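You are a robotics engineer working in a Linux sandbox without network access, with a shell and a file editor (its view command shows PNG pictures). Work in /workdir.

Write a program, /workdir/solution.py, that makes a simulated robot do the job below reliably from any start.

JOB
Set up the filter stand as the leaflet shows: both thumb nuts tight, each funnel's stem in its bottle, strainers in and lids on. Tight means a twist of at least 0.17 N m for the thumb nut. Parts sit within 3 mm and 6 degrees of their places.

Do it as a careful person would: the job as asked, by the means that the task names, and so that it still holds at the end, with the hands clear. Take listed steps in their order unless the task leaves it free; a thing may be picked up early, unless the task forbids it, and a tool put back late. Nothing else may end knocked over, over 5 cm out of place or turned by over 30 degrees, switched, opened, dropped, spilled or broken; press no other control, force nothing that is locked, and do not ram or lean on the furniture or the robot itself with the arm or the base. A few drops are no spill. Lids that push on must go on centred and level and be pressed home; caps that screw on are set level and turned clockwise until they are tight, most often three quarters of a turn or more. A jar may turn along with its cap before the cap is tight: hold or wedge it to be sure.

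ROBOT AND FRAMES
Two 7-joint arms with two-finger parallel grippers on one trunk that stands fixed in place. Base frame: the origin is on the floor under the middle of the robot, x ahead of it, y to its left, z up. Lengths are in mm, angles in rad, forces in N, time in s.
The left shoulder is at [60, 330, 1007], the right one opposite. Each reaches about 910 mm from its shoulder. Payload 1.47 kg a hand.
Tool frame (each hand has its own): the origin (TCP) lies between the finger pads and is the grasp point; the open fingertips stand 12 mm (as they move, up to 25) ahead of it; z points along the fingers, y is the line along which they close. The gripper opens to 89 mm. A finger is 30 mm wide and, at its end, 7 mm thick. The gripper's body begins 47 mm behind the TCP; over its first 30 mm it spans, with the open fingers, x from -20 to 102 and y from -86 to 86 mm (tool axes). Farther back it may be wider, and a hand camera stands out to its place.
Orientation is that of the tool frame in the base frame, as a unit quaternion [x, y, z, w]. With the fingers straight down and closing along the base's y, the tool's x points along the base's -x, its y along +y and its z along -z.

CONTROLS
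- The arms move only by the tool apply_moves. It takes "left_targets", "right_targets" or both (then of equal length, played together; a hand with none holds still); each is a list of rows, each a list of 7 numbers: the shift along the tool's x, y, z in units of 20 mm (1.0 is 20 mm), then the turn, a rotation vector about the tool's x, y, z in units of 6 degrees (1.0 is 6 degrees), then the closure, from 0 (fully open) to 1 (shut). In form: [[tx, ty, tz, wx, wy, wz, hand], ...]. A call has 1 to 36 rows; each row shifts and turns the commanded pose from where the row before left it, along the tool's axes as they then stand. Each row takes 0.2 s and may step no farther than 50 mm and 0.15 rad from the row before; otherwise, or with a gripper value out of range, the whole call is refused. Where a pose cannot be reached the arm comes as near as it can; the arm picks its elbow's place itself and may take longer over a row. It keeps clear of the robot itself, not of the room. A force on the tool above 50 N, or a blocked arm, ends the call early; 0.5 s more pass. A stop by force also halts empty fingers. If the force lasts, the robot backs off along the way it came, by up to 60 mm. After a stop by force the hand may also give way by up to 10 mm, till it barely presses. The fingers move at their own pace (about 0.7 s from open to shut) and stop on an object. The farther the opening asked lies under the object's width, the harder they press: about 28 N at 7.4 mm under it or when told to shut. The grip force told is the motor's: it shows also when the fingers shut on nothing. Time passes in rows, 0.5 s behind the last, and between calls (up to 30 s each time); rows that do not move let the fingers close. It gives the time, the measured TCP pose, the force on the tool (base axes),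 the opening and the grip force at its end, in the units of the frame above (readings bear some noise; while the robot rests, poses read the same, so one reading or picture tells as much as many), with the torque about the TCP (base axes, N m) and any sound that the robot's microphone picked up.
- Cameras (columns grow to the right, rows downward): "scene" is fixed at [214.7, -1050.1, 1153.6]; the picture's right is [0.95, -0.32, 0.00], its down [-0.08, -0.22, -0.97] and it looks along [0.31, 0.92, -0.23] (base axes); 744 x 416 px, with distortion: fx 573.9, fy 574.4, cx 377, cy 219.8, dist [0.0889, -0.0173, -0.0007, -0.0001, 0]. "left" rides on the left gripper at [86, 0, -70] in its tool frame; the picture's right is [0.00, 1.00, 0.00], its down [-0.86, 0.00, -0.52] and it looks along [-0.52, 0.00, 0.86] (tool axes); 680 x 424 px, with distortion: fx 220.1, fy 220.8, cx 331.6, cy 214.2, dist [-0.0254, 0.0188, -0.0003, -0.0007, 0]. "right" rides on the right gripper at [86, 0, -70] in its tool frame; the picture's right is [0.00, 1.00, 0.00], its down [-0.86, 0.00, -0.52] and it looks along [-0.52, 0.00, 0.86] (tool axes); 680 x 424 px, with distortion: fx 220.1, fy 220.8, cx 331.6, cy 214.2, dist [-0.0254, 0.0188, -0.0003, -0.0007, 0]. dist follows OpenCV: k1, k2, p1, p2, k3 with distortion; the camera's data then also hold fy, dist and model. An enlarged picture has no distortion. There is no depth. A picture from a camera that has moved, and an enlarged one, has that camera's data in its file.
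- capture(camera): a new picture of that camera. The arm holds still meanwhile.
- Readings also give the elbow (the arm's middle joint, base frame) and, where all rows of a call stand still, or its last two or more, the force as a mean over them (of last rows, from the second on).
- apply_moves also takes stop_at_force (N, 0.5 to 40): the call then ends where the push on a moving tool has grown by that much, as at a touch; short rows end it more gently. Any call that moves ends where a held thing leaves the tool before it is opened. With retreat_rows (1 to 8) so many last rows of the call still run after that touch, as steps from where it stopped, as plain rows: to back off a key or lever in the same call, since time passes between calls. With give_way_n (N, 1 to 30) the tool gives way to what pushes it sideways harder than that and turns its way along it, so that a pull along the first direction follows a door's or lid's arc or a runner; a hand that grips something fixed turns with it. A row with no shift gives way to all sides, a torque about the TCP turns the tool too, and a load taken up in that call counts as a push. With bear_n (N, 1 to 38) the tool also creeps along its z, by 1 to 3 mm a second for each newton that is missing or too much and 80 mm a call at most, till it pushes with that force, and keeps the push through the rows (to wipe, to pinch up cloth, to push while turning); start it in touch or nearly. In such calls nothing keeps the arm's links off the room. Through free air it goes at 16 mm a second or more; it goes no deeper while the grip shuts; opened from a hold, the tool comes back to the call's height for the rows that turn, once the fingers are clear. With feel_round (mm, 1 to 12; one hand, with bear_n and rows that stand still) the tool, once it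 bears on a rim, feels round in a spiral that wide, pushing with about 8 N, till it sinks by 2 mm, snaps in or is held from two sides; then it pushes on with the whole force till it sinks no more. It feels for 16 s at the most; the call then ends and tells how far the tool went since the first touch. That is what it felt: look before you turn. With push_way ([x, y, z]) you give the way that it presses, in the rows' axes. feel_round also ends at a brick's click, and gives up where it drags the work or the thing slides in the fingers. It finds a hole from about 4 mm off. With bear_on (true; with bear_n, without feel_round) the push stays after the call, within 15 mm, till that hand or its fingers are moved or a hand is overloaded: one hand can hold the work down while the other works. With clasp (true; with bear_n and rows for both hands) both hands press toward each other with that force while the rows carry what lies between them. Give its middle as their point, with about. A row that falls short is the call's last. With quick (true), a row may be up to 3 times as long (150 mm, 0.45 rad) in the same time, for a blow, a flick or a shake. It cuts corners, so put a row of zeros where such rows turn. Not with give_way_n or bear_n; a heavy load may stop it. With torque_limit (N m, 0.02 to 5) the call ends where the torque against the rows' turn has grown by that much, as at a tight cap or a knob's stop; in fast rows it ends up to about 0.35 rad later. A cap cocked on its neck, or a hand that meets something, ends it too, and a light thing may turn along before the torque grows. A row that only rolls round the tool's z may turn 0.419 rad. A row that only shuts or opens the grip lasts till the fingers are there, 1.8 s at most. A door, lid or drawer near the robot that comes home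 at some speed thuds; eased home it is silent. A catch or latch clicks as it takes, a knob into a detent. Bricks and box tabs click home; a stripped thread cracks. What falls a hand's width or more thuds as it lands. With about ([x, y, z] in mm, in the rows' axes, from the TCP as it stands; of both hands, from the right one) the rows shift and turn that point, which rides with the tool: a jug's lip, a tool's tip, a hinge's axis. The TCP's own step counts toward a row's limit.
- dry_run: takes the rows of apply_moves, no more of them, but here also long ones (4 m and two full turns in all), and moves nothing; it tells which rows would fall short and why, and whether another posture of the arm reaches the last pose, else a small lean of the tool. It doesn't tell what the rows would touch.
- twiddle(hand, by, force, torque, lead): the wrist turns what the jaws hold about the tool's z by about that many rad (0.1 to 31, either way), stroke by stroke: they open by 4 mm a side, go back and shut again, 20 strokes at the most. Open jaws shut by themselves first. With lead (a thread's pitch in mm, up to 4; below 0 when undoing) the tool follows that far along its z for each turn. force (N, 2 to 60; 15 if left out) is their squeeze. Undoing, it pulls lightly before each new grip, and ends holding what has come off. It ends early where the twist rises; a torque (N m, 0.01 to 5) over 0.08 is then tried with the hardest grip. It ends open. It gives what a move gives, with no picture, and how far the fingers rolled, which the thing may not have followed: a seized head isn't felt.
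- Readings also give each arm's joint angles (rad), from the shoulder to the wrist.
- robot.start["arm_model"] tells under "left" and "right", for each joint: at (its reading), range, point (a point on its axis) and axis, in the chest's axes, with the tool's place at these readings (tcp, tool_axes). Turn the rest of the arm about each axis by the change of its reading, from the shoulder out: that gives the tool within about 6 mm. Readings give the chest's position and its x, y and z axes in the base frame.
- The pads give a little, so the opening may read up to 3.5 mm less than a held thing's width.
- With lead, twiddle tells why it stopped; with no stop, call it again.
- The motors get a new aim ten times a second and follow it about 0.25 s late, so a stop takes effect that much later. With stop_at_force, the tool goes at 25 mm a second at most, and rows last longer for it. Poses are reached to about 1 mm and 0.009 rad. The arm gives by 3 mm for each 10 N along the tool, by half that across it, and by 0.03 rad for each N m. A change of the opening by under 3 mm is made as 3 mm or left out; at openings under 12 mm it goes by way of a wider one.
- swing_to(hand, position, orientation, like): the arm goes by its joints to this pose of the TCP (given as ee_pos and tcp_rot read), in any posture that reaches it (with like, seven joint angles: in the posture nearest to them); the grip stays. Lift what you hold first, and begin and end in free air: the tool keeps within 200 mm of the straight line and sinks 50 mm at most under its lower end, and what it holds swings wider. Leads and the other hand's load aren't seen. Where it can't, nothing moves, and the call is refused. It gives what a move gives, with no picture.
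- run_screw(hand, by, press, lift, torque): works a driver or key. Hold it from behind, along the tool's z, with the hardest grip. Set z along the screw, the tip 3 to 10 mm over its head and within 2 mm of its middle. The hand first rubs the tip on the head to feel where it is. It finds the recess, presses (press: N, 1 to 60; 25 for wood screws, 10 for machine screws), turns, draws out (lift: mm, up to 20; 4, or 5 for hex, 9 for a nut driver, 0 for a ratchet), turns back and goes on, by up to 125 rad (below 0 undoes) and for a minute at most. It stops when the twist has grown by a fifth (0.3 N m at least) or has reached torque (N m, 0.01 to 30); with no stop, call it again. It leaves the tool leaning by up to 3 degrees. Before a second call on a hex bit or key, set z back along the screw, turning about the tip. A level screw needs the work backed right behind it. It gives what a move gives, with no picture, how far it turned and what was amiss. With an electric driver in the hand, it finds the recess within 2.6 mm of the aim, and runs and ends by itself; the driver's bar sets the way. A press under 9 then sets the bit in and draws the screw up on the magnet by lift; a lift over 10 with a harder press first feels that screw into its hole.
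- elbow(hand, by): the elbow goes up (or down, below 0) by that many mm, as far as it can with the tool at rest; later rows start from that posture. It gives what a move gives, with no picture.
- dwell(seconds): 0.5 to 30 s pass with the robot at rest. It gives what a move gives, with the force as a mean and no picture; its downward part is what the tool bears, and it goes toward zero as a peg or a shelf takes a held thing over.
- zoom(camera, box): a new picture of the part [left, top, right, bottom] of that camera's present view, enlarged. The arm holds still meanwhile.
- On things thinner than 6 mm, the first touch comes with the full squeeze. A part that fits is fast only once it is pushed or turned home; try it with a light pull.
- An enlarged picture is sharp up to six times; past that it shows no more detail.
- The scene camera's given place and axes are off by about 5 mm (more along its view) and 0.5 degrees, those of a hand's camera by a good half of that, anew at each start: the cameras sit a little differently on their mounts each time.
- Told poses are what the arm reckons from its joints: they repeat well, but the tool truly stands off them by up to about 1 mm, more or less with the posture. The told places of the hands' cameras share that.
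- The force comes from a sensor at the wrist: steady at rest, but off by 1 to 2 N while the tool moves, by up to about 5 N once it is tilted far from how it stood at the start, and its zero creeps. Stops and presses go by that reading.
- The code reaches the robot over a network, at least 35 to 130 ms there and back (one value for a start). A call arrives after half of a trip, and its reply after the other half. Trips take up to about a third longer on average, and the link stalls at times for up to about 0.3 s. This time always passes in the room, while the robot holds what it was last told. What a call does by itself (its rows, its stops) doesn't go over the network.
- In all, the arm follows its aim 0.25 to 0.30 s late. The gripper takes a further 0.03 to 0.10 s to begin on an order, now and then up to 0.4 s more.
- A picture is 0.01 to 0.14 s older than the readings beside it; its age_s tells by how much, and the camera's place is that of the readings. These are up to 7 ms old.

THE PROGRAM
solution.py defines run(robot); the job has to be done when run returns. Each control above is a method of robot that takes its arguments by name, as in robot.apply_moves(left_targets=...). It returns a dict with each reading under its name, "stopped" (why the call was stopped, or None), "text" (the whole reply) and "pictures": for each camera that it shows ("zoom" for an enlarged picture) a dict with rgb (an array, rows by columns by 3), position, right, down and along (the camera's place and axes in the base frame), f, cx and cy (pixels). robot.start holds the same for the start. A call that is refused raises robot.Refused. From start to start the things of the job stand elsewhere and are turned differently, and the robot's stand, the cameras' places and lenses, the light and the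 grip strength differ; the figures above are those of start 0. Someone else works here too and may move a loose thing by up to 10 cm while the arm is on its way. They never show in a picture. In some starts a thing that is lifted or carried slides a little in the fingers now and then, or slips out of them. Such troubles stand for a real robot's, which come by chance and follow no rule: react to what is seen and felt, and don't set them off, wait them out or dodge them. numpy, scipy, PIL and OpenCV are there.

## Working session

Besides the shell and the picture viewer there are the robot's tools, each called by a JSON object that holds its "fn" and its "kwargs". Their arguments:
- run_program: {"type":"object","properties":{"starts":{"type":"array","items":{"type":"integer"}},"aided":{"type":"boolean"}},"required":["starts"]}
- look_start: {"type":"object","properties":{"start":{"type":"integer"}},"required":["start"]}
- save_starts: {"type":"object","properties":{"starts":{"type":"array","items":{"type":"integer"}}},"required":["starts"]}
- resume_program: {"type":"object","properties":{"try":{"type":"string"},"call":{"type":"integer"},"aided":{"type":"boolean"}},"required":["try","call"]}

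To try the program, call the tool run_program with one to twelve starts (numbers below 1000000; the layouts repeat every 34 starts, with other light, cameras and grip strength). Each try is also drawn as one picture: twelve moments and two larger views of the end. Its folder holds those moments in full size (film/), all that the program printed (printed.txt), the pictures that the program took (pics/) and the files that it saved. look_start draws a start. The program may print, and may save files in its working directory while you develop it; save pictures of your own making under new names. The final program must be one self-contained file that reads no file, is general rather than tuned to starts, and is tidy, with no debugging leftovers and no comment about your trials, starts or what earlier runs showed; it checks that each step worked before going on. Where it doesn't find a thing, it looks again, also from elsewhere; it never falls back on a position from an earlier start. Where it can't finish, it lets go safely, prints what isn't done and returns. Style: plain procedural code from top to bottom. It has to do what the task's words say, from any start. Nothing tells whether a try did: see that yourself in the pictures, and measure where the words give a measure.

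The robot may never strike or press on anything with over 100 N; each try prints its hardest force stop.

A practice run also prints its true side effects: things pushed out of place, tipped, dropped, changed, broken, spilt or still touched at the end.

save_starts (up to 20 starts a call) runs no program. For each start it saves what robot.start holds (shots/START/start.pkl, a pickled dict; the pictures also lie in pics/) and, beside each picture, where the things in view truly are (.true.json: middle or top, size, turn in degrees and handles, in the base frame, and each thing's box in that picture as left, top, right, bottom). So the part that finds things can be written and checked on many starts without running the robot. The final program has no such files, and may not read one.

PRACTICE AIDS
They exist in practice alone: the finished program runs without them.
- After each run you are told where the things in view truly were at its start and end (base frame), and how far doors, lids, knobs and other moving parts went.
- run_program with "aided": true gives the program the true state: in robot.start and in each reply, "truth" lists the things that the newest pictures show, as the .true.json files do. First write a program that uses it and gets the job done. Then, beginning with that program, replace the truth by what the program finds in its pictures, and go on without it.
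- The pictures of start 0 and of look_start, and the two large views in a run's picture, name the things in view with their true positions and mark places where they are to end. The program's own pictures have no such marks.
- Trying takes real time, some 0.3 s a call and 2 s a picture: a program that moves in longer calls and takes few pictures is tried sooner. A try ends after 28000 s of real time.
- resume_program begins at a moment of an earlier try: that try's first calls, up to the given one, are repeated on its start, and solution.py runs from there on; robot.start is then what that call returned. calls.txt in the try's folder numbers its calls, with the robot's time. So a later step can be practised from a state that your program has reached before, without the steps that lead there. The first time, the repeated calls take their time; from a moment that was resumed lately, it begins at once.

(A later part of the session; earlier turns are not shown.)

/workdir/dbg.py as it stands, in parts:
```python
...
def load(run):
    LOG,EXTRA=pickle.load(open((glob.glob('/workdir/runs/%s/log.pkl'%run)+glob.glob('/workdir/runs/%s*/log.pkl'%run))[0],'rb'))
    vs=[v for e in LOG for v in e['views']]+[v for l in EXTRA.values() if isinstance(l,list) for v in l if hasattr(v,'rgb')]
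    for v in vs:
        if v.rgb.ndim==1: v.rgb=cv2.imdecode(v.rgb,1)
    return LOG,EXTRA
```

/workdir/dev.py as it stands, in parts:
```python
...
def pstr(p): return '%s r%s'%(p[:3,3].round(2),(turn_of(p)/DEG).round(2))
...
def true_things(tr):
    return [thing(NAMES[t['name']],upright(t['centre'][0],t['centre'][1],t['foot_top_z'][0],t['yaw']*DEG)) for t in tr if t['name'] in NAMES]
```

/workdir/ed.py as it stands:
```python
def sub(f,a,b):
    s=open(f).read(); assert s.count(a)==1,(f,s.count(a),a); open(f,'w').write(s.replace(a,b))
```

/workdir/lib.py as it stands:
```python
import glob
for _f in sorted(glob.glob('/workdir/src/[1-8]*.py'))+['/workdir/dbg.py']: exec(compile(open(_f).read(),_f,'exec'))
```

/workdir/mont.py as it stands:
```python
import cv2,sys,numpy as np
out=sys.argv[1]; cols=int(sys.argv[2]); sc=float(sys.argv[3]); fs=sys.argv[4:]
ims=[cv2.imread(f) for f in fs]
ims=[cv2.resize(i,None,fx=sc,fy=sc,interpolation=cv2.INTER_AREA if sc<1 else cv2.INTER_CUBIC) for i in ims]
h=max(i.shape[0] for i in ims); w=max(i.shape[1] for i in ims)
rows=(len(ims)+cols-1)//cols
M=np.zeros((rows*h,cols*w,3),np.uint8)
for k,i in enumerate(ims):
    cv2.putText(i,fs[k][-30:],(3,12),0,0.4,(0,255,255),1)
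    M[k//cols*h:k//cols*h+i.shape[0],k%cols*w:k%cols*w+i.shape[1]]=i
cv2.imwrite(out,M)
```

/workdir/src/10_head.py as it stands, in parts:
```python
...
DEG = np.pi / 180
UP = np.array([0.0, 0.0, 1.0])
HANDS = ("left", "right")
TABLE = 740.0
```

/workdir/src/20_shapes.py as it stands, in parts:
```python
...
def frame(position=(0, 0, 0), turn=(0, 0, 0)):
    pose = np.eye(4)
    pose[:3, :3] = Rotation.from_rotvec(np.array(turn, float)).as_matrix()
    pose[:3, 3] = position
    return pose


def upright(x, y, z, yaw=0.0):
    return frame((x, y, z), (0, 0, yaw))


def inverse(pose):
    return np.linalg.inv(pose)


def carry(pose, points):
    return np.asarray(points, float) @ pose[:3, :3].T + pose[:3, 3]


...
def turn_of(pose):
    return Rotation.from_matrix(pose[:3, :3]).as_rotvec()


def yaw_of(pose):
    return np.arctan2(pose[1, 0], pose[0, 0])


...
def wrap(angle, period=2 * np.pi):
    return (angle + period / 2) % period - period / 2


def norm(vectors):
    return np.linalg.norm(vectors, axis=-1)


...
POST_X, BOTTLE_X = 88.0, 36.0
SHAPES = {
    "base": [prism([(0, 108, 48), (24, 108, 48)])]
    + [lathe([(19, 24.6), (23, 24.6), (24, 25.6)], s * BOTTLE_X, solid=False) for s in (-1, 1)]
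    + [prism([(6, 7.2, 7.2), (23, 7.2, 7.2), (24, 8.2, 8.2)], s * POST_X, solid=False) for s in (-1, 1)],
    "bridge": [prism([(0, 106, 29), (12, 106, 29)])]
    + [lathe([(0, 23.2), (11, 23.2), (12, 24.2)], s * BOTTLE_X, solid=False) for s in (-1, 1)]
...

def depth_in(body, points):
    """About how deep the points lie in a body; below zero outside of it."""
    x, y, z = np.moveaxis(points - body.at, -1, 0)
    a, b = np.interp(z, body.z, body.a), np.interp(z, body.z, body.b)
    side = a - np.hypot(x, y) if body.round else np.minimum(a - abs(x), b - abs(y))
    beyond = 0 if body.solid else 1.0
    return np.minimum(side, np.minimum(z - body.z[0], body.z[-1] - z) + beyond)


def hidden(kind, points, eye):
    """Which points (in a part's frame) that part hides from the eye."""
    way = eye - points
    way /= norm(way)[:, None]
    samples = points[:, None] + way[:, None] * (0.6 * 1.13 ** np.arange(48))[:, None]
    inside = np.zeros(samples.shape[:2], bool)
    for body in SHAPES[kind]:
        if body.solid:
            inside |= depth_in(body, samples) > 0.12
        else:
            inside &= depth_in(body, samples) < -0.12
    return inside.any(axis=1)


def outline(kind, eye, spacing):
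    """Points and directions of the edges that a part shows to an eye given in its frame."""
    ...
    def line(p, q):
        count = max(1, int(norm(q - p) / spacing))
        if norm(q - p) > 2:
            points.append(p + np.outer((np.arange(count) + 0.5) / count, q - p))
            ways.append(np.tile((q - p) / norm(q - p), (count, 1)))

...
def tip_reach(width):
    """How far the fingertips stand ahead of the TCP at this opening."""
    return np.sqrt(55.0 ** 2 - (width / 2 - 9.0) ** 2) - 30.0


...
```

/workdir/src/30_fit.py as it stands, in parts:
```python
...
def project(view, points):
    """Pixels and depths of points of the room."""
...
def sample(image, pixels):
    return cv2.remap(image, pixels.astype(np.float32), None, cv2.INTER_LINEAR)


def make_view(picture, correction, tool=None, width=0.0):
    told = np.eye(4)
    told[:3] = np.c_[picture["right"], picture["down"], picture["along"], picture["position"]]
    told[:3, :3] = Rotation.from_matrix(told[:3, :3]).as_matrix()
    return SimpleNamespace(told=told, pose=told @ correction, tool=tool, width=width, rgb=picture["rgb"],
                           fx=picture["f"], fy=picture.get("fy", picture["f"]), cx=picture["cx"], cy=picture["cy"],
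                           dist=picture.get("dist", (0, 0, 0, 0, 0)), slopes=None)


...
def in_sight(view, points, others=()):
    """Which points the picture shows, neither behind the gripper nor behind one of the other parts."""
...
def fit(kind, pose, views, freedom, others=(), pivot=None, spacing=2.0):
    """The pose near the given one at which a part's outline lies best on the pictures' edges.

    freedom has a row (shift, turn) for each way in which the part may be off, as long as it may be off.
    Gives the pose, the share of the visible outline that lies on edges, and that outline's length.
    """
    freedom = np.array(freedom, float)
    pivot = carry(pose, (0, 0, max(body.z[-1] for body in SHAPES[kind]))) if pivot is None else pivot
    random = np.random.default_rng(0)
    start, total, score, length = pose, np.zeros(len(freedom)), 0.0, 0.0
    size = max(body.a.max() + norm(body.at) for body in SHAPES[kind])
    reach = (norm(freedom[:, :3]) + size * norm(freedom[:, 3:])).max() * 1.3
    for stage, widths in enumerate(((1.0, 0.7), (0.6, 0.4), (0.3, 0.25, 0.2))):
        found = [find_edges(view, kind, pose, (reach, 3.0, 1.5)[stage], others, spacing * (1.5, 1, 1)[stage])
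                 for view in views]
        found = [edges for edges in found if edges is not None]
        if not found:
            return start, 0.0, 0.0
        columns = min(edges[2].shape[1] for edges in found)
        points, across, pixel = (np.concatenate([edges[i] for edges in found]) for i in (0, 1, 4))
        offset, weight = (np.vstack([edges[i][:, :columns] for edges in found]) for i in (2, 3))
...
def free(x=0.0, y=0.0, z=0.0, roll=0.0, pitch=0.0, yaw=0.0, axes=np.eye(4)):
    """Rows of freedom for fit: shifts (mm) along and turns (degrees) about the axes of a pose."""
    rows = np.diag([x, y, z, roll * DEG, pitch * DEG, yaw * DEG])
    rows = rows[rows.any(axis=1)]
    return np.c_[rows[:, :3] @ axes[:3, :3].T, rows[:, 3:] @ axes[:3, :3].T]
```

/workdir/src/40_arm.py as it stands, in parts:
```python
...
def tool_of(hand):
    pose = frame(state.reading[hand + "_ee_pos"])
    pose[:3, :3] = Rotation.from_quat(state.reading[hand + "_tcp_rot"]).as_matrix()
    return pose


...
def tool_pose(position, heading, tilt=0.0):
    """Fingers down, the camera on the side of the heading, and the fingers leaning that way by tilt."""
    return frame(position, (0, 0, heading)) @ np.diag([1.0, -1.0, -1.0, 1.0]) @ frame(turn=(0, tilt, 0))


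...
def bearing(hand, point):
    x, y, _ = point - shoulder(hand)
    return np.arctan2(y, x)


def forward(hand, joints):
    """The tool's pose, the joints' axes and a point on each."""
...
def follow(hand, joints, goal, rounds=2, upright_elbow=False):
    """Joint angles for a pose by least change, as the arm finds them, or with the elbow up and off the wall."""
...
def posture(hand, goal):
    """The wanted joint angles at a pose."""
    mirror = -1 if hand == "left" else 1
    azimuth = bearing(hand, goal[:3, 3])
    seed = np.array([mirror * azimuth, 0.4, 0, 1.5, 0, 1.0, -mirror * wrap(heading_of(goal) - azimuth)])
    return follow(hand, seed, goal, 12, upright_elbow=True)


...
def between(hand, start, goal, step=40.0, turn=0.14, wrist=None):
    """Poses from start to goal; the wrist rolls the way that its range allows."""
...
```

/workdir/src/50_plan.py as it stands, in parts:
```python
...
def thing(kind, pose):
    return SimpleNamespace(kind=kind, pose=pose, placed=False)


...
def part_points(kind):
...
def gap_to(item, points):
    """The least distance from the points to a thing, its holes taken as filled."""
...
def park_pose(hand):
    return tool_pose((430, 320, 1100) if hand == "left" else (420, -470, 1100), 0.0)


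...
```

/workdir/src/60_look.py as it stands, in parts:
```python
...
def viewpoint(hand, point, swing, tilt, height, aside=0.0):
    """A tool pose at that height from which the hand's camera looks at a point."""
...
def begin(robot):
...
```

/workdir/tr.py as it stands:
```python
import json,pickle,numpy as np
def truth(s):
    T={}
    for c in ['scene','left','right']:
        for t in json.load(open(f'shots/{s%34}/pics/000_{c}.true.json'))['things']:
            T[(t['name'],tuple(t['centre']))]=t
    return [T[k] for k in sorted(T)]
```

```bash
cd /workdir && cat > t8.py <<'E'
exec(open('/workdir/lib.py').read())
d=pickle.load(open('shots/16/start.pkl','rb'))
begin(SimpleNamespace(start=d))
def sim(h,j,goal):
    j=np.array(j); s=forward(h,j)[0]
    for p in between(h,s,goal,30):
        j=follow(h,j,p); _,ax,pt=forward(h,j)
    print(p[:3,3].round(),j.round(2),pt[3].round(),ax[3].round(2)); return j
v=viewpoint('left',np.array([686,-59,764.]),90*DEG,0,965); j=posture('left',v); print(j,forward('left',j)[2][3])
sim('left',j,park_pose('left'))
j=[0.29,0.27,0.29,1.62,-0.31,0.81,0.46]
for x,y in ((450,-190),(600,-320)):
    p=np.array([x,y,1060.]); j=sim('right',j,tool_pose(p,0.5*bearing('right',p),28*DEG))
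d=pickle.load(open('shots/12/start.pkl','rb'))
begin(SimpleNamespace(start=d)); print(d['left_joint angles'])
j=np.array(d['left_joint angles'])
for p in between('left',tool_of('left'),park_pose('left'),30):
    j=follow('left',j,p); _,ax,pt=forward('left',j); print(p[:3,3].round(),j.round(2),pt[3].round(),ax[3].round(2))
E
python3 t8.py
```

```text
[ 0.53976306  0.67202036 -0.00009755  1.0982674   0.00018587  1.37139924  1.55443711] [ 251.87034038  215.05761477 1203.75355877]
[ 430.  320. 1100.] [ 0.25 -0.37 -0.18  2.02 -0.06  1.49  0.09] [   7.  353. 1299.] [ 0.09  0.99 -0.06]
[ 450. -190. 1060.] [ 0.22 -0.58  0.14  2.48 -0.01  0.76  0.19] [ -57. -349. 1280.] [-0.33  0.94 -0.08]
[ 600. -320. 1060.] [ 0.09 -0.14 -0.07  2.11 -0.02  0.68  0.03] [  72. -333. 1305.] [-0.02  1.    0.01]
[1.021, -0.258, -0.513, 1.993, -0.129, 1.377, -2.595]
[ 435.  163. 1066.] [ 1.   -0.27 -0.5   2.   -0.13  1.38 -2.47] [  63.  372. 1302.] [ 0.48  0.87 -0.13]
[ 435.  170. 1068.] [ 0.97 -0.28 -0.49  2.   -0.13  1.39 -2.35] [  60.  374. 1301.] [ 0.47  0.87 -0.13]
[ 435.  177. 1069.] [ 0.95 -0.29 -0.48  2.01 -0.14  1.39 -2.22] [  57.  376. 1301.] [ 0.46  0.88 -0.13]
[ 435.  185. 1071.] [ 0.93 -0.3  -0.47  2.01 -0.14  1.4  -2.1 ] [  54.  378. 1301.] [ 0.45  0.88 -0.13]
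[ 434.  192. 1072.] [ 0.9  -0.31 -0.46  2.02 -0.14  1.4  -1.98] [  51.  379. 1301.] [ 0.44  0.89 -0.14]
[ 434.  199. 1074.] [ 0.87 -0.32 -0.45  2.02 -0.14  1.41 -1.86] [  48.  380. 1300.] [ 0.42  0.9  -0.14]
[ 434.  206. 1076.] [ 0.85 -0.32 -0.44  2.02 -0.14  1.41 -1.74] [  45.  381. 1300.] [ 0.41  0.9  -0.14]
[ 434.  213. 1077.] [ 0.82 -0.33 -0.43  2.03 -0.14  1.42 -1.62] [  42.  382. 1300.] [ 0.4   0.91 -0.14]
[ 433.  220. 1079.] [ 0.8  -0.34 -0.42  2.03 -0.14  1.42 -1.5 ] [  39.  382. 1299.] [ 0.38  0.91 -0.14]
[ 433.  227. 1080.] [ 0.77 -0.34 -0.41  2.03 -0.14  1.43 -1.38] [  36.  382. 1299.] [ 0.37  0.92 -0.14]
[ 433.  234. 1082.] [ 0.74 -0.35 -0.4   2.03 -0.14  1.43 -1.26] [  33.  382. 1299.] [ 0.35  0.93 -0.13]
[ 433.  242. 1083.] [ 0.71 -0.35 -0.39  2.03 -0.13  1.44 -1.14] [  31.  382. 1299.] [ 0.33  0.93 -0.13]
[ 432.  249. 1085.] [ 0.69 -0.36 -0.38  2.03 -0.13  1.44 -1.02] [  28.  382. 1298.] [ 0.32  0.94 -0.13]
[ 432.  256. 1086.] [ 0.66 -0.36 -0.38  2.03 -0.13  1.45 -0.91] [  26.  381. 1298.] [ 0.3   0.95 -0.13]
[ 432.  263. 1088.] [ 0.63 -0.37 -0.37  2.03 -0.13  1.45 -0.79] [  23.  380. 1298.] [ 0.28  0.95 -0.13]
[ 432.  270. 1089.] [ 0.6  -0.37 -0.36  2.03 -0.13  1.46 -0.67] [  21.  379. 1298.] [ 0.26  0.96 -0.13]
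[ 431.  277. 1091.] [ 0.58 -0.37 -0.35  2.03 -0.13  1.46 -0.56] [  19.  378. 1298.] [ 0.24  0.96 -0.12]
[ 431.  284. 1092.] [ 0.55 -0.37 -0.34  2.03 -0.12  1.47 -0.44] [  17.  377. 1298.] [ 0.23  0.97 -0.12]
[ 431.  291. 1094.] [ 0.52 -0.38 -0.33  2.03 -0.12  1.47 -0.33] [  15.  375. 1298.] [ 0.21  0.97 -0.12]
[ 431.  299. 1095.] [ 0.49 -0.38 -0.32  2.03 -0.12  1.48 -0.21] [  13.  374. 1298.] [ 0.19  0.98 -0.12]
[ 430.  306. 1097.] [ 0.46 -0.38 -0.32  2.02 -0.12  1.48 -0.09] [  12.  372. 1298.] [ 0.17  0.98 -0.11]
[ 430.  313. 1098.] [ 0.43 -0.38 -0.31  2.02 -0.11  1.49  0.02] [  10.  371. 1298.] [ 0.15  0.98 -0.11]
[ 430.  320. 1100.] [ 0.41 -0.38 -0.3   2.02 -0.11  1.49  0.14] [   9.  369. 1298.] [ 0.13  0.99 -0.11]
```

```bash
cd /workdir && python3 - <<'E'
from ed import sub
sub('src/20_shapes.py','''def depth_in(body, points):''','''def finger_lines(width):
    """The open fingers' edges that stand out against the table, in the tool frame."""
    half, tip = width / 2, tip_reach(width)
    lines = np.array([[(-10, half, tip - 1.94), (10, half, tip - 1.94)],
                      [(-14.5, half, tip - 20), (-14.5, half, tip - 5)],
                      [(14.1, half + 3, tip - 0.96), (14.1, half + 6, tip - 0.96)],
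                      [(16, half + 6.9, tip - 3), (16, half + 6.9, tip - 12)]])
    return np.vstack([lines, lines * (1, -1, 1)])


def depth_in(body, points):''')
E
cat > t9.py <<'E'
exec(open('/workdir/lib.py').read())
exec(open('dev.py').read().split('NAMES=')[1].join(['NAMES=','']))
data,g=pickle.load(open('/tmp/fing2.pkl','rb'))
def white(v):
    px=v.rgb[::6,::6].reshape(-1,3).astype(float); m=px.mean(1); ok=(np.ptp(px,axis=1)<0.22*m)&(m>np.percentile(m,35))
    return np.median(px[ok],axis=0)
for s in (0,1,3,10,33):
    _,E=load('008_start%d'%s); T=true_things(E['truth']['t'])
    print(s,[white(v).astype(int).tolist() for v in E['survey'][::2]])
    for t in T:
        z,r={'lid':(9.5,16),'bottle':(75,14),'funnel':(82,8),'strainer':(51,8),'nut':(13,8),'base':(24,40),'bridge':(12,0),'rack':(78,5),'post':(0,0)}[t.kind]
        if t.kind=='post': continue
        P=carry(t.pose,[(r*np.cos(a),r*np.sin(a),z) for a in np.arange(8)*0.785]); cs=[]
        for v in E['survey']:
            if in_sight(v,P).all(): cs.append(np.median(sample(v.rgb,project(v,P)[0][None])[0],axis=0)/white(v))
        cs=np.array(cs); print('  ',t.kind,len(cs),'g',cs[:,1].min().round(2),cs[:,1].max().round(2),'r/g',(cs[:,0]/cs[:,1]).min().round(2),(cs[:,0]/cs[:,1]).max().round(2),'b/g',(cs[:,2]/cs[:,1]).min().round(2),(cs[:,2]/cs[:,1]).max().round(2))
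E
python3 t9.py | sort -k1,1 -s
```

```text
   base 3 g 0.44 0.57 r/g 0.77 0.84 b/g 1.2 1.25
   base 3 g 0.43 0.6 r/g 0.74 0.85 b/g 1.17 1.28
   base 4 g 0.44 0.63 r/g 0.76 0.83 b/g 1.2 1.26
   base 5 g 0.36 0.59 r/g 0.8 0.84 b/g 1.19 1.24
   base 6 g 0.4 0.6 r/g 0.75 0.87 b/g 1.19 1.28
   bottle 1 g 0.39 0.39 r/g 1.5 1.5 b/g 0.58 0.58
   bottle 3 g 0.42 0.49 r/g 1.38 1.48 b/g 0.62 0.67
   bottle 2 g 0.43 0.47 r/g 1.38 1.42 b/g 0.6 0.78
   bottle 2 g 0.52 0.53 r/g 1.23 1.33 b/g 0.81 0.83
   bottle 3 g 0.42 0.44 r/g 1.47 1.48 b/g 0.63 0.66
   bottle 3 g 0.42 0.43 r/g 1.47 1.54 b/g 0.59 0.61
   bottle 7 g 0.43 0.53 r/g 1.36 1.49 b/g 0.6 0.73
   bottle 2 g 0.43 0.44 r/g 1.45 1.45 b/g 0.61 0.64
   bottle 1 g 0.43 0.43 r/g 1.46 1.46 b/g 0.66 0.66
   bottle 3 g 0.41 0.43 r/g 1.5 1.52 b/g 0.55 0.6
   bridge 6 g 1.02 1.35 r/g 0.99 1.0 b/g 0.97 0.99
   bridge 6 g 0.98 1.26 r/g 0.98 1.01 b/g 0.97 0.99
   bridge 2 g 1.09 1.3 r/g 0.99 1.0 b/g 0.98 1.0
   bridge 3 g 0.99 1.28 r/g 0.99 1.01 b/g 0.97 0.98
   bridge 3 g 0.98 1.34 r/g 0.99 1.0 b/g 0.97 0.98
   funnel 5 g 0.61 0.69 r/g 0.94 0.95 b/g 0.98 1.0
   funnel 4 g 0.59 0.71 r/g 0.93 0.95 b/g 0.97 1.0
   funnel 7 g 0.54 0.67 r/g 0.93 0.95 b/g 1.0 1.01
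   funnel 2 g 0.51 0.53 r/g 0.94 0.96 b/g 0.99 1.01
   funnel 2 g 0.55 0.61 r/g 0.94 0.94 b/g 0.99 1.0
   funnel 4 g 0.56 0.69 r/g 0.93 0.96 b/g 0.99 1.0
   funnel 2 g 0.61 0.64 r/g 0.95 0.97 b/g 1.01 1.01
   funnel 8 g 0.56 0.68 r/g 0.93 0.96 b/g 0.98 1.01
   funnel 4 g 0.52 0.63 r/g 0.94 0.95 b/g 0.99 1.02
   funnel 6 g 0.52 0.64 r/g 0.92 0.96 b/g 1.0 1.01
   lid 3 g 0.25 0.36 r/g 2.53 3.45 b/g 0.93 0.98
   lid 3 g 0.21 0.41 r/g 2.3 3.35 b/g 0.95 0.99
   lid 3 g 0.21 0.35 r/g 2.59 3.28 b/g 0.96 0.98
   lid 2 g 0.32 0.5 r/g 2.13 2.72 b/g 0.98 0.99
   lid 1 g 0.35 0.35 r/g 2.66 2.66 b/g 1.0 1.0
   lid 4 g 0.22 0.41 r/g 2.23 3.32 b/g 0.95 1.01
   lid 1 g 0.33 0.33 r/g 2.85 2.85 b/g 0.99 0.99
   lid 1 g 0.36 0.36 r/g 2.61 2.61 b/g 0.99 0.99
   lid 1 g 0.25 0.25 r/g 3.3 3.3 b/g 0.96 0.96
   lid 2 g 0.26 0.4 r/g 2.42 3.03 b/g 0.94 1.0
   nut 4 g 0.34 0.44 r/g 1.0 1.08 b/g 0.91 1.03
   nut 3 g 0.32 0.48 r/g 1.02 1.07 b/g 0.97 1.03
   nut 5 g 0.35 0.53 r/g 0.97 1.11 b/g 0.92 1.03
   nut 5 g 0.34 0.46 r/g 0.97 1.07 b/g 0.93 1.01
   nut 4 g 0.4 0.47 r/g 0.98 1.0 b/g 1.02 1.05
   nut 3 g 0.25 0.49 r/g 0.99 1.0 b/g 1.01 1.04
   nut 5 g 0.37 0.51 r/g 0.97 1.12 b/g 0.92 1.03
   nut 5 g 0.34 0.51 r/g 0.97 1.08 b/g 0.92 1.06
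   nut 5 g 0.35 0.41 r/g 0.95 0.98 b/g 0.99 1.03
   nut 5 g 0.34 0.44 r/g 0.96 0.99 b/g 1.0 1.04
   rack 6 g 0.7 0.92 r/g 1.18 1.22 b/g 0.71 0.79
   rack 7 g 0.69 0.94 r/g 1.17 1.23 b/g 0.73 0.8
   rack 5 g 0.7 0.93 r/g 1.16 1.21 b/g 0.74 0.8
   rack 3 g 0.59 0.85 r/g 1.18 1.22 b/g 0.74 0.76
   rack 5 g 0.7 0.91 r/g 1.18 1.21 b/g 0.75 0.79
   strainer 5 g 0.28 0.37 r/g 0.97 0.97 b/g 1.0 1.03
   strainer 6 g 0.33 0.36 r/g 0.96 0.99 b/g 0.99 1.06
   strainer 3 g 0.29 0.32 r/g 0.94 0.96 b/g 1.03 1.04
   strainer 7 g 0.28 0.37 r/g 0.93 0.95 b/g 1.02 1.04
   strainer 2 g 0.36 0.36 r/g 0.95 0.98 b/g 1.01 1.02
   strainer 5 g 0.3 0.36 r/g 0.95 0.98 b/g 1.01 1.02
   strainer 3 g 0.35 0.39 r/g 0.94 0.98 b/g 1.01 1.04
   strainer 5 g 0.3 0.39 r/g 0.95 1.0 b/g 1.02 1.05
   strainer 1 g 0.3 0.3 r/g 0.98 0.98 b/g 1.03 1.03
   strainer 6 g 0.3 0.34 r/g 0.91 0.98 b/g 0.99 1.04
0 [[163, 162, 149], [158, 156, 144], [182, 180, 166], [202, 199, 182], [202, 200, 186], [216, 215, 200]]
1 [[135, 134, 130], [137, 136, 131], [147, 146, 141], [173, 175, 171], [183, 185, 184], [182, 186, 184]]
10 [[176, 172, 165], [193, 188, 178], [215, 209, 200], [206, 203, 179], [212, 211, 190], [213, 211, 191]]
3 [[179, 174, 172], [178, 173, 170], [200, 194, 191], [220, 210, 198], [224, 216, 210], [229, 222, 215]]
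33 [[163, 162, 153], [164, 162, 153], [174, 171, 160], [160, 165, 159], [142, 149, 146], [169, 177, 174]]
```

```bash
cd /workdir && python3 - <<'E'
from tr import truth
import numpy as np, collections
job={'filter stand base','funnel bridge','square post','catch bottle','plastic funnel','cone strainer','strainer lid','thumb nut'}
C=collections.defaultdict(list)
for s in range(34):
    T=truth(s); T=T if isinstance(T,list) else list(T.values())
    for t in T:
        if t['name'] not in job:
            d=min((np.hypot(*(np.array(t['centre'][:2])-u['centre'][:2])),u['name']) for u in T if u['name'] in job)
            C[t['name']].append((round(d[0]),d[1][-6:],s,t['centre'][:2],t.get('size'),t['foot_top_z']))
for k,v in C.items(): print(k,len(v),sorted(v)[:3])
E
python3 mont.py v/a.png 4 0.5 runs/008_start*/film/*11*.png 2>/dev/null; ls runs/008_start0/film
```

```text
funnel rack 22 [(56, 'funnel', 3, [593.0, 297.0], [156.0, 156.0, 78.0], [740.0, 818.0]), (56, 'rainer', 17, [598.0, 217.0], [156.0, 156.0, 78.0], [740.0, 818.0]), (57, 'funnel', 4, [592.0, 178.0], [156.0, 156.0, 78.0], [740.0, 818.0])]
tube connector 6 [(121, 'bottle', 25, [507.0, -491.0], [12.0, 12.0, 36.0], [738.0, 754.0]), (144, 'bottle', 25, [470.0, -513.0], [12.0, 12.0, 36.0], [738.0, 754.0]), (197, 'bottle', 15, [507.0, -491.0], [12.0, 12.0, 36.0], [738.0, 754.0])]
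bridge rest 24 [(0, 'bridge', 5, [436.0, -5.0], [148.0, 68.0, 10.0], [740.0, 750.0]), (0, 'bridge', 7, [533.0, -14.0], [148.0, 68.0, 10.0], [740.0, 750.0]), (0, 'bridge', 11, [434.0, -4.0], [148.0, 68.0, 10.0], [740.0, 750.0])]
post block 12 [(36, 'e post', 23, [624.0, -247.0], [110.0, 90.0, 33.0], [740.0, 773.0]), (37, 'e post', 2, [612.0, -98.0], [110.0, 90.0, 33.0], [740.0, 773.0]), (37, 'e post', 3, [515.0, -203.0], [110.0, 90.0, 33.0], [740.0, 773.0])]
citrus feed bottle 2 [(141, 'bottle', 12, [675.0, -505.0], [64.0, 64.0, 98.0], [746.0, 844.0]), (146, 'e post', 9, [625.0, -455.0], [64.0, 64.0, 98.0], [746.0, 844.0])]
dosing pump 1 [(380, 'bottle', 24, [668.0, -600.0], [220.0, 114.0, 77.0], [740.0, 817.0])]
violet feed bottle 1 [(542, 'bottle', 24, [675.0, -765.0], [64.0, 64.0, 98.0], [746.0, 844.0])]
00_0s.png
01_5s.png
02_12s.png
03_19s.png
04_25s.png
05_33s.png
06_45s.png
07_52s.png
08_58s.png
09_63s.png
10_70s.png
11_71s.png
```

```bash
cd /workdir && python3 - <<'E'
from ed import sub
# wire outlines for the fingers
sub('src/20_shapes.py','''def finger_lines(width):
    """The open fingers' edges that stand out against the table, in the tool frame."""
    half, tip = width / 2, tip_reach(width)
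    lines = np.array([[(-10, half, tip - 1.94), (10, half, tip - 1.94)],
                      [(-14.5, half, tip - 20), (-14.5, half, tip - 5)],
                      [(14.1, half + 3, tip - 0.96), (14.1, half + 6, tip - 0.96)],
                      [(16, half + 6.9, tip - 3), (16, half + 6.9, tip - 12)]])
    return np.vstack([lines, lines * (1, -1, 1)])


''','')
sub('src/20_shapes.py','''

def depth_in(body, points):''','''
# The edges of one fully open finger that stand out against the table, in the tool frame.
FINGER_EDGES = np.array([[(-10, 44.4, 10.15), (10, 44.4, 10.15)], [(-14.5, 44.4, -8), (-14.5, 44.4, 7)],
                         [(14.1, 47.4, 11.13), (14.1, 50.4, 11.13)], [(16, 51.3, 0), (16, 51.3, 9)]])


def depth_in(body, points):''')
sub('src/20_shapes.py','''    for body in SHAPES[kind]:
        if body.round:
            offset''','''    if kind == "fingers":
        for ends in np.vstack([FINGER_EDGES, FINGER_EDGES * (1, -1, 1)]):
            line(*ends)
        return np.vstack(points), np.vstack(ways)
    for body in SHAPES[kind]:
        if body.round:
            offset''')
sub('src/30_fit.py','''    pivot = carry(pose, (0, 0, max(body.z[-1] for body in SHAPES[kind]))) if pivot is None else pivot
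''','''    pivot = carry(pose, (0, 0, height_of(kind))) if pivot is None else pivot
''')
sub('src/30_fit.py','''    size = max(body.a.max() + norm(body.at) for body in SHAPES[kind])
    reach = (norm(freedom[:, :3]) + size * norm(freedom[:, 3:])).max() * 1.3
''','''    size = np.mean(norm(carry(pose, outline(kind, np.array([90.0, 0, 400]), 6)[0]) - pivot))
    reach = (norm(freedom[:, :3]) + 1.3 * size * norm(freedom[:, 3:])).max() * 1.3
''')
sub('src/20_shapes.py','''def depth_in(body, points):''','''def height_of(kind):
    return max(body.z[-1] for body in SHAPES[kind])


def depth_in(body, points):''')
E
python3 -c "
exec(open('/workdir/lib.py').read()); print(tip_reach(88.8))"
cat > src/65_find.py <<'E'

# ---------------------------------------------------------------- finding the parts

# The plan of the table: the x and y of its corner, its cells' size, and its columns (along x) and rows.
CORNER, CELL, CELLS = np.array([270.0, -520.0]), 1.5, (420, 770)

# Colours as (green / the table's green, red / green, blue / green).
COLOURS = {"base": (0.5, 0.8, 1.22), "rack": (0.8, 1.2, 0.76), "bridge": (1.15, 1.0, 0.98), "lid": (0.32, 2.8, 0.98),
           "bottle": (0.44, 1.42, 0.66), "funnel": (0.62, 0.95, 1.0), "strainer": (0.32, 0.96, 1.02),
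           "nut": (0.38, 1.0, 1.0)}

# The heights above the table at which a part may stand, the height and radii of its ring, and where its colour is.
RINGS = {"lid": ((0,), 9.5, (27,), 18), "bottle": ((0,), 92, (10.5,), 15), "funnel": ((0, 10), 82, (27, 24), 9),
         "strainer": ((0, 38), 51, (27, 23.2), 9), "nut": ((26, 0), 13, (12.2,), 8),
         "bridge": ((0, 5, 10), 12, (24,), 27)}


def tint_of(view):
    """The picture's log colours against the table's, and a fourth channel that is 0 where the gripper is."""
    if view.tint is None:
        pixels = view.rgb[::6, ::6].reshape(-1, 3).astype(np.float32) + 3
        light = pixels.mean(axis=1)
        table = (np.ptp(pixels, axis=1) < 0.22 * light) & (light > np.percentile(light, 35))
        tint = np.log((view.rgb.astype(np.float32) + 3) / np.median(pixels[table] if table.any() else pixels, axis=0))
        rows, columns = np.mgrid[4:tint.shape[0]:8, 4:tint.shape[1]:8]
        rays = np.stack([(columns - view.cx) / view.fx, (rows - view.cy) / view.fy, np.ones(rows.shape)], axis=-1)
        clear = in_sight(view, carry(view.pose, 400 * rays.reshape(-1, 3))) | (rows.ravel() < 8)
        clear = cv2.resize(clear.reshape(rows.shape).astype(np.float32), tint.shape[1::-1]) > 0.99
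        view.tint = np.dstack([tint, clear]).astype(np.float32)
    return view.tint


def from_above(views, z):
    """The level at height z as the pictures show it: its mean colour, and the edges on which they agree."""
    colour, edges = np.zeros((*CELLS[::-1], 3), np.float32), np.zeros(CELLS[::-1], np.complex64)
    count = np.zeros(CELLS[::-1], np.float32)
    level = np.array([[CELL, 0, CORNER[0]], [0, CELL, CORNER[1]], [0, 0, z], [0, 0, 1]])
    for view in views:
        lens = np.array([[view.fx, 0, view.cx], [0, view.fy, view.cy], [0, 0, 1]])
        plan = cv2.warpPerspective(tint_of(view), lens @ inverse(view.pose)[:3] @ level, CELLS,
                                   flags=cv2.INTER_LINEAR | cv2.WARP_INVERSE_MAP)
        seen = cv2.erode((plan[..., 3] > 0.99).astype(np.uint8), np.ones((3, 3)))
        left, top, width, height = cv2.boundingRect(seen)
        if width and height:
            part = np.s_[top:top + height, left:left + width]
            plan, seen = plan[part][..., :3], seen[part]
            slope = cv2.Scharr(plan, cv2.CV_32F, 1, 0) + 1j * cv2.Scharr(plan, cv2.CV_32F, 0, 1)
            doubled = (slope ** 2).sum(axis=2)
            edges[part] += seen * doubled / (abs(doubled) + 2.0)
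            colour[part] += seen[..., None] * plan
            count[part] += seen
    return colour / np.maximum(count, 1)[..., None], edges / (count + 0.3)


def likeness(kind, colour):
    """From 0 to 1, how near log colours are to a part's own."""
    red, green, blue = np.moveaxis(colour, -1, 0)
    off = (np.stack([green, red - green, blue - green], axis=-1) - np.log(COLOURS[kind]).astype(np.float32))
    return np.exp(-0.5 * norm(off / np.float32((0.3, 0.3 if kind == "lid" else 0.11, 0.15))) ** 2)


def along_ring(image, radius, edges=False):
    """For each cell, the mean of a plan along a ring round it, or how well its edges follow that ring."""
    steps = np.arange(-int(radius / CELL) - 3, int(radius / CELL) + 4) * CELL
    spot = steps[None] + 1j * steps[:, None]
    ring = np.exp(-0.5 * (abs(spot) - radius) ** 2)
    ring /= ring.sum()
    if not edges:
        return cv2.filter2D(image, -1, ring)
    ring = ring * np.exp(2j * np.angle(spot))
    return cv2.filter2D(image.real.copy(), -1, ring.real) + cv2.filter2D(image.imag.copy(), -1, ring.imag)


def ring_spots(kind, views):
    """Poses at which the pictures show a part's ring in its colour, the clearest first."""
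    feet, height, radii, tinted = RINGS[kind]
    spots = []
    for foot in feet:
        colour, edges = from_above(views, TABLE + foot + height)
        score = (np.mean([along_ring(edges, radius, edges=True) for radius in radii], axis=0)
                 * np.sqrt(np.maximum(along_ring(likeness(kind, colour), tinted), 0)))
        for row, column in zip(*np.nonzero((score == ndimage.maximum_filter(score, 15)) & (score > 0.08))):
            spots.append((score[row, column], upright(*(CORNER + CELL * np.array([column, row])), TABLE + foot)))
    return sorted(spots, key=lambda spot: -spot[0])


def patch_spots(kind, views):
    """Poses that the large patches of a part's colour give, the largest first."""
    colour, _ = from_above(views, TABLE + height_of(kind))
    mask = cv2.morphologyEx((likeness(kind, colour) > 0.35).astype(np.uint8), cv2.MORPH_OPEN, np.ones((5, 5)))
    full = 4 * SHAPES[kind][0].a[0] * SHAPES[kind][0].b[0] / CELL ** 2
    spots = []
    for contour in cv2.findContours(mask, cv2.RETR_EXTERNAL, cv2.CHAIN_APPROX_SIMPLE)[0]:
        middle, (length, width), angle = cv2.minAreaRect(contour)
        if length * width > 0.45 * full:
            yaw = (angle + 90 * (length < width)) * DEG
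            spots.append((min(length * width / full, 1), upright(*(CORNER + CELL * np.array(middle)), TABLE, yaw)))
    return sorted(spots, key=lambda spot: -spot[0])


def bridge_spots(views):
    """Poses that pairs of rings give which lie as far apart as the bridge's holes."""
    spots = []
    for (first, a), (second, b) in itertools.combinations(ring_spots("bridge", views)[:30], 2):
        x, y, z = (a - b)[:3, 3]
        if abs(np.hypot(x, y) - 2 * BOTTLE_X) < 5 and abs(z) < 6:
            spots.append((np.sqrt(first * second), upright(*(a + b)[:3, 3] / 2, np.arctan2(y, x))))
    return sorted(spots, key=lambda spot: -spot[0])


def best_views(kind, pose, views, count=3):
    """The pictures that show a part at this pose most nearly whole and from above."""
    points = carry(pose, part_points(kind))
    ranks = [in_sight(view, points).mean() - norm((view.pose - pose)[:2, 3]) / 2000 for view in views]
    return [views[i] for i in np.argsort(ranks)[::-1][:count] if ranks[i] > 0.4]


def find(kind, views, count, known):
    """Up to so many parts of a kind that the pictures show apart from the known things, the surest first."""
    if kind in ("base", "rack"):
        spots, freedom = patch_spots(kind, views), free(16, 16, yaw=7)
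    elif kind == "bridge":
        spots, freedom = bridge_spots(views), None
    else:
        spots, freedom = ring_spots(kind, views), free(3, 3)
    solid = [item for item in known if item.kind not in ("rack", "block")]
    found, tried = [], []
    for clearness, pose in spots:
        top = carry(pose, [(0, 0, height_of(kind))])
        taken = any(gap_to(item, top * (1, 1, 0) + item.pose[2, 3] * UP + 0.9 * height_of(item.kind) * UP) < 5
                    for item in solid)
        again = any(norm((pose - other)[:3, 3]) < 8 for other in tried)
        if taken or again or len(tried) >= count + 4 or (found and clearness < 0.3 * spots[0][0]):
            continue
        tried.append(pose)
        ways = free(4, 4, 6, 18, 5, 3, pose) if freedom is None else freedom
        pose, score, _ = fit(kind, pose, best_views(kind, pose, views), ways, solid, spacing=3.0)
        if score > SURE[kind]:
            found.append((score * np.sqrt(clearness), thing(kind, pose)))
    parts = []
    for _, part in sorted(found, key=lambda pair: -pair[0]):
        if all(norm((part.pose - other.pose)[:2, 3]) > 22 for other in parts):
            parts.append(part)
    return parts[:count]


def find_posts(nuts, views):
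    """The block and its posts, which stand in a row beside the two nuts."""
    x, y, _ = (nuts[0].pose - nuts[1].pose)[:3, 3]
    options = []
    for yaw in np.arctan2(y, x) + np.array([0, np.pi]) if abs(np.hypot(x, y) - 60) < 5 else ():
        block = upright(*(nuts[0].pose + nuts[1].pose)[:2, 3] / 2, TABLE, yaw) @ frame((0, 25, 0))
        poses = [block @ frame((side * 30, 22, 6)) for side in (-1, 1)]
        fits = [fit("post", pose, best_views("post", pose, views), free(2, 2), spacing=3.0) for pose in poses]
        posts = [thing("post", pose) for pose, score, _ in fits if score > SURE["post"]]
        options.append((sum(score for _, score, _ in fits), [thing("block", block)] + posts))
    return max(options, key=lambda option: option[0])[1] if options else []


# The share of its outline that has to lie on edges for a part to count as seen.
SURE = {"base": 0.25, "rack": 0.2, "bridge": 0.22, "lid": 0.25, "bottle": 0.22, "funnel": 0.15, "strainer": 0.15,
        "nut": 0.28, "post": 0.2}
E
python3 - <<'E'
import sys; sys.path.insert(0,'/workdir')
from ed import sub
sub('/workdir/src/30_fit.py','slopes=None)','slopes=None, tint=None)')
E
cat > t10.py <<'E'
exec(open('/workdir/lib.py').read())
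import sys
exec(open('dev.py').read().split('NAMES=')[1].join(['NAMES=','']))
_fit=fit
def fit(kind,pose,views,fr,*a,**k):
    r=_fit(kind,pose,views,fr,*a,**k); print('     ',kind,len(views),pstr(r[0]),'%.2f'%r[1]) if V else 0; return r
V=len(sys.argv)>2
for s in eval(sys.argv[1]):
    _,E=load('008_start%d'%s); T=true_things(E['truth']['t']); views=E['survey']
    for h in HANDS:
        vs=[v for v in E['fingers'] if v.hand==h][:2]; tool=vs[0].tool; cam=vs[0].pose
        for v in vs: v.tool=None
        p,sc,n=fit('fingers',tool,vs,np.vstack([free(4,4,9,axes=cam),free(0,0,0,0,0.5,0.5,cam)]),pivot=carry(tool,(0,0,10)),spacing=0.7)
        corr=inverse(cam)@tool@inverse(p)@cam; print(s,h,pstr(corr),sc,n)
        for v in views:
            v.tint=None
            if v.hand==h: v.pose=v.told@corr
    known=[]
    for kind,c in (('base',1),('rack',1),('bridge',1),('lid',2),('bottle',2),('strainer',2),('funnel',2),('nut',2)):
        t0=time.time(); r=find(kind,views,c,known); known+=r
        if kind=='nut': r=r+find_posts(r,views)
        for p in r:
            tt=[t for t in T if t.kind==p.kind]
            if tt: t=min(tt,key=lambda t:norm((t.pose-p.pose)[:2,3])); print('  ',p.kind,(p.pose-t.pose)[:3,3].round(1),(turn_of(p.pose)/DEG).round(1) if kind=='bridge' else '','%.1f'%(wrap(yaw_of(p.pose)-yaw_of(t.pose),np.pi/2)/DEG) if p.kind in('base','rack','post','bridge') else '',end=';')
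        print(' %s %d %.1fs'%(kind,len(r),time.time()-t0))
E
python3 t10.py "[0]" v
```

```text
12.093229859444143
      fingers 2 [ 642.7   289.42 1065.17] r[173.84  -2.5   43.65] 0.95
0 left [-1.32  0.32  4.76] r[0.   0.03 0.17] 0.9461336401346819 91.0
      fingers 2 [ 449.46 -190.26 1053.06] r[-172.05  -15.3   -43.  ] 0.82
0 right [-0.04 -1.39 -6.42] r[-0.   -0.2  -0.16] 0.819554460944922 91.0
      base 3 [624.79 -40.42 740.  ] r[ 0.    0.   81.03] 0.39
   base [-0.2  0.6  0. ]  0.0; base 1 0.5s
      rack 3 [743.57 217.59 740.  ] r[ 0.    0.   80.44] 0.32
   rack [ 1.6  0.6 -0. ]  -0.6; rack 1 0.3s
      bridge 3 [488.36 -20.31 748.94] r[-0.95 -0.68 92.31] 0.55
      bridge 3 [488.37 -20.31 748.93] r[  0.7   -0.97 -87.69] 0.55
      bridge 3 [ 474.19 -149.4   736.99] r[  0.74  13.65 -97.49] 0.11
   bridge [ 0.4  0.7 -1.1] [-0.9 -0.7 92.3] 0.3; bridge 1 1.0s
      lid 3 [461.68 233.66 740.  ] r[0. 0. 0.] 0.45
      lid 3 [478.04 322.83 740.  ] r[0. 0. 0.] 0.53
   lid [1.  0.8 0. ]  ;   lid [0.7 0.7 0. ]  ; lid 2 0.2s
      bottle 3 [ 471.68 -189.05  740.  ] r[0. 0. 0.] 0.53
      bottle 3 [ 595.47 -204.51  740.  ] r[0. 0. 0.] 0.50
      bottle 3 [ 707.54 -269.    740.  ] r[0. 0. 0.] 0.11
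   bottle [-0.3  1.   0. ]  ;   bottle [-0.5  0.5  0. ]  ; bottle 2 0.3s
      strainer 3 [697.2  184.83 778.  ] r[0. 0. 0.] 0.39
      strainer 3 [590.59 302.93 740.  ] r[0. 0. 0.] 0.39
      strainer 3 [697.88 187.18 740.  ] r[0. 0. 0.] 0.09
   strainer [1.2 0.8 0. ]  ;   strainer [0.6 0.9 0. ]  ; strainer 2 0.6s
      funnel 3 [776.21 171.56 750.  ] r[0. 0. 0.] 0.34
      funnel 3 [751.33  33.56 740.  ] r[0. 0. 0.] 0.32
      funnel 3 [778.25 169.12 740.  ] r[0. 0. 0.] 0.22
      funnel 3 [749.06  32.54 750.  ] r[0. 0. 0.] 0.29
   funnel [1.2 0.6 0. ]  ;   funnel [0.3 0.6 0. ]  ; funnel 2 0.7s
      nut 3 [ 715.97 -262.3   766.  ] r[0. 0. 0.] 0.66
      nut 3 [ 710.33 -322.1   766.  ] r[0. 0. 0.] 0.59
      nut 2 [893.65 -76.76 766.  ] r[0. 0. 0.] 0.18
      nut 3 [ 714.7  -323.29  740.  ] r[0. 0. 0.] 0.27
      nut 3 [ 889.23 -203.19  766.  ] r[0. 0. 0.] 0.17
      nut 3 [359.72  -5.25 740.  ] r[0. 0. 0.] 0.13
      post 3 [ 663.97 -318.99  746.  ] r[ 0.    0.   84.61] 0.05
      post 3 [ 667.31 -259.8   746.  ] r[ 0.    0.   84.61] 0.05
      post 3 [ 762.74 -266.67  746.  ] r[ -0.    -0.   -95.39] 0.40
      post 3 [ 757.21 -326.27  746.  ] r[ -0.    -0.   -95.39] 0.39
   nut [-0.   0.7  0. ]  ;   nut [0.3 0.9 0. ]  ;   post [-0.3  0.3  0. ]  -0.4;   post [0.2 0.7 0. ]  -0.4; nut 5 0.6s
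```

```bash
cd /workdir && python3 - <<'E'
from ed import sub
sub('src/65_find.py','''    solid = [item for item in known if item.kind not in ("rack", "block")]
''','''    solid = [item for item in known if item.kind not in ("rack", "block")]
    for rack in (item for item in known if item.kind == "rack" and kind in ("funnel", "strainer")):
        spots = [(clearness, pose) for clearness, pose in spots
                 if (gap_to(rack, pose[None, :3, 3] * (1, 1, 0) + (TABLE + 40) * UP) < 0) == (pose[2, 3] > TABLE)]
''')
E
python3 t10.py "[1,3,10,33]"
```

```text
1 left [ 1.76 -2.38  7.24] r[-0.   -0.04 -0.2 ] 0.9180633196260755 86.8
1 right [ 2.45 -0.76 -4.68] r[-0.   -0.14 -0.16] 0.8122446019448892 91.0
   base [-3.6  0.5  0. ]  0.3; base 1 0.5s
   rack [-1.5  0.6  0. ]  -0.0; rack 1 0.3s
   bridge [-3.   0.8  4.4] [ 3.4 -1.2 88.9] -0.1; bridge 1 0.6s
   lid [-2.1  1.1  0. ]  ;   lid [-1.3  1.   0. ]  ; lid 2 0.2s
   bottle [-3.5 -0.1  0. ]  ;   bottle [-3.6  0.2  0. ]  ; bottle 2 0.3s
   strainer [-1.2  0.3  0. ]  ;   strainer [-2.6  0.4  0. ]  ; strainer 2 0.5s
   funnel [-1.   0.4  0. ]  ;   funnel [-2.2  0.8  0. ]  ; funnel 2 0.5s
   nut [-3.1  0.4  0. ]  ;   nut [-3.2  0.5  0. ]  ;   post [-2.8  0.4  0. ]  -0.1;   post [-2.9  0.3  0. ]  -0.1; nut 5 0.6s
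3 left [-0.59 -1.73 -5.24] r[ 0.   -0.12 -0.44] 0.875207231004707 91.0
3 right [-2.64 -1.54  1.74] r[ 0.   -0.03  0.23] 0.7202866970453864 91.0
   base [1.7 2.7 0. ]  -0.2; base 1 0.4s
   rack [ 2.8  0.2 -0. ]  0.0; rack 1 0.3s
   bridge [ 2.5 -0.   0.7] [ 0.9  1.  89.4] 0.4; bridge 1 0.7s
   lid [3.1 0.9 0. ]  ;   lid [3.3 0.6 0. ]  ; lid 2 0.2s
   bottle [0.6 2.5 0. ]  ;   bottle [ 2.2 -0.5  0. ]  ; bottle 2 0.3s
   strainer [2.2 0.4 0. ]  ;   strainer [3.5 1.  0. ]  ; strainer 2 0.6s
   funnel [2.8 1.  0. ]  ;   funnel [ 3.6 -0.1  0. ]  ; funnel 2 0.5s
   nut [1.5 2.1 0. ]  ;   nut [0.8 2.1 0. ]  ;   post [0.5 2.  0. ]  -0.3;   post [1.3 2.1 0. ]  -0.3; nut 5 0.6s
10 left [-0.25  0.82 -0.71] r[-0.   -0.03 -0.04] 0.8906640099833348 91.0
10 right [-0.98 -1.37 -7.49] r[ 0.   -0.11  0.08] 0.7467915431591727 91.0
   base [ 0.7 -1.   0. ]  -0.5; base 1 0.4s
   rack [ 1.2 -1.  -0. ]  -0.4; rack 1 0.3s
   bridge [ 1.5  0.  10.7] [  4.8   2.8 -82.8] 0.3; bridge 1 0.7s
   lid [ 0.8 -1.1  0. ]  ;   lid [ 0.8 -1.   0. ]  ; lid 2 0.2s
   bottle [1.9 0.5 0. ]  ;   bottle [1.8 0.1 0. ]  ; bottle 2 0.3s
   strainer [ 0.9 -0.8  0. ]  ;   strainer [ 1.4 -1.2  0. ]  ; strainer 2 0.5s
   funnel [ 1.5 -1.9  0. ]  ;   funnel [ 2.2 -0.3  0. ]  ; funnel 2 0.6s
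   nut [2.4 0.1 0. ]  ;   nut [2.4 0.5 0. ]  ;   post [ 0.7 -0.3  0. ]  -0.0;   post [2.2 0.4 0. ]  -0.0; nut 5 0.6s
33 left [-2.47 -0.75 -1.48] r[-0.    0.16  0.03] 0.9290128209409392 91.0
33 right [-0.16 -1.79  0.64] r[ 0.   -0.02  0.09] 0.8360314826882199 91.0
   base [2.6 0.3 0. ]  0.3; base 1 0.4s
   rack [ 2.3 -0.   0. ]  -0.1; rack 1 0.3s
   bridge [ 2.4 -0.1  1. ] [-0.9 -0.8 96.2] 0.3; bridge 1 0.8s
   lid [2.1 0.6 0. ]  ;   lid [1.7 0.1 0. ]  ; lid 2 0.2s
   bottle [ 3.6 -0.2  0. ]  ;   bottle [2.6 0.1 0. ]  ; bottle 2 0.3s
   strainer [2.3 0.1 0. ]  ;   strainer [2.4 0.4 0. ]  ; strainer 2 0.6s
   funnel [ 2.5 -0.6  0. ]  ;   funnel [ 2.1 -0.5  0. ]  ; funnel 2 0.5s
   nut [3.7 0.4 0. ]  ;   nut [ 3.  -0.1  0. ]  ;   post [2.7 1.  0. ]  -0.3;   post [3.  0.2 0. ]  -0.3; nut 5 0.6s
```

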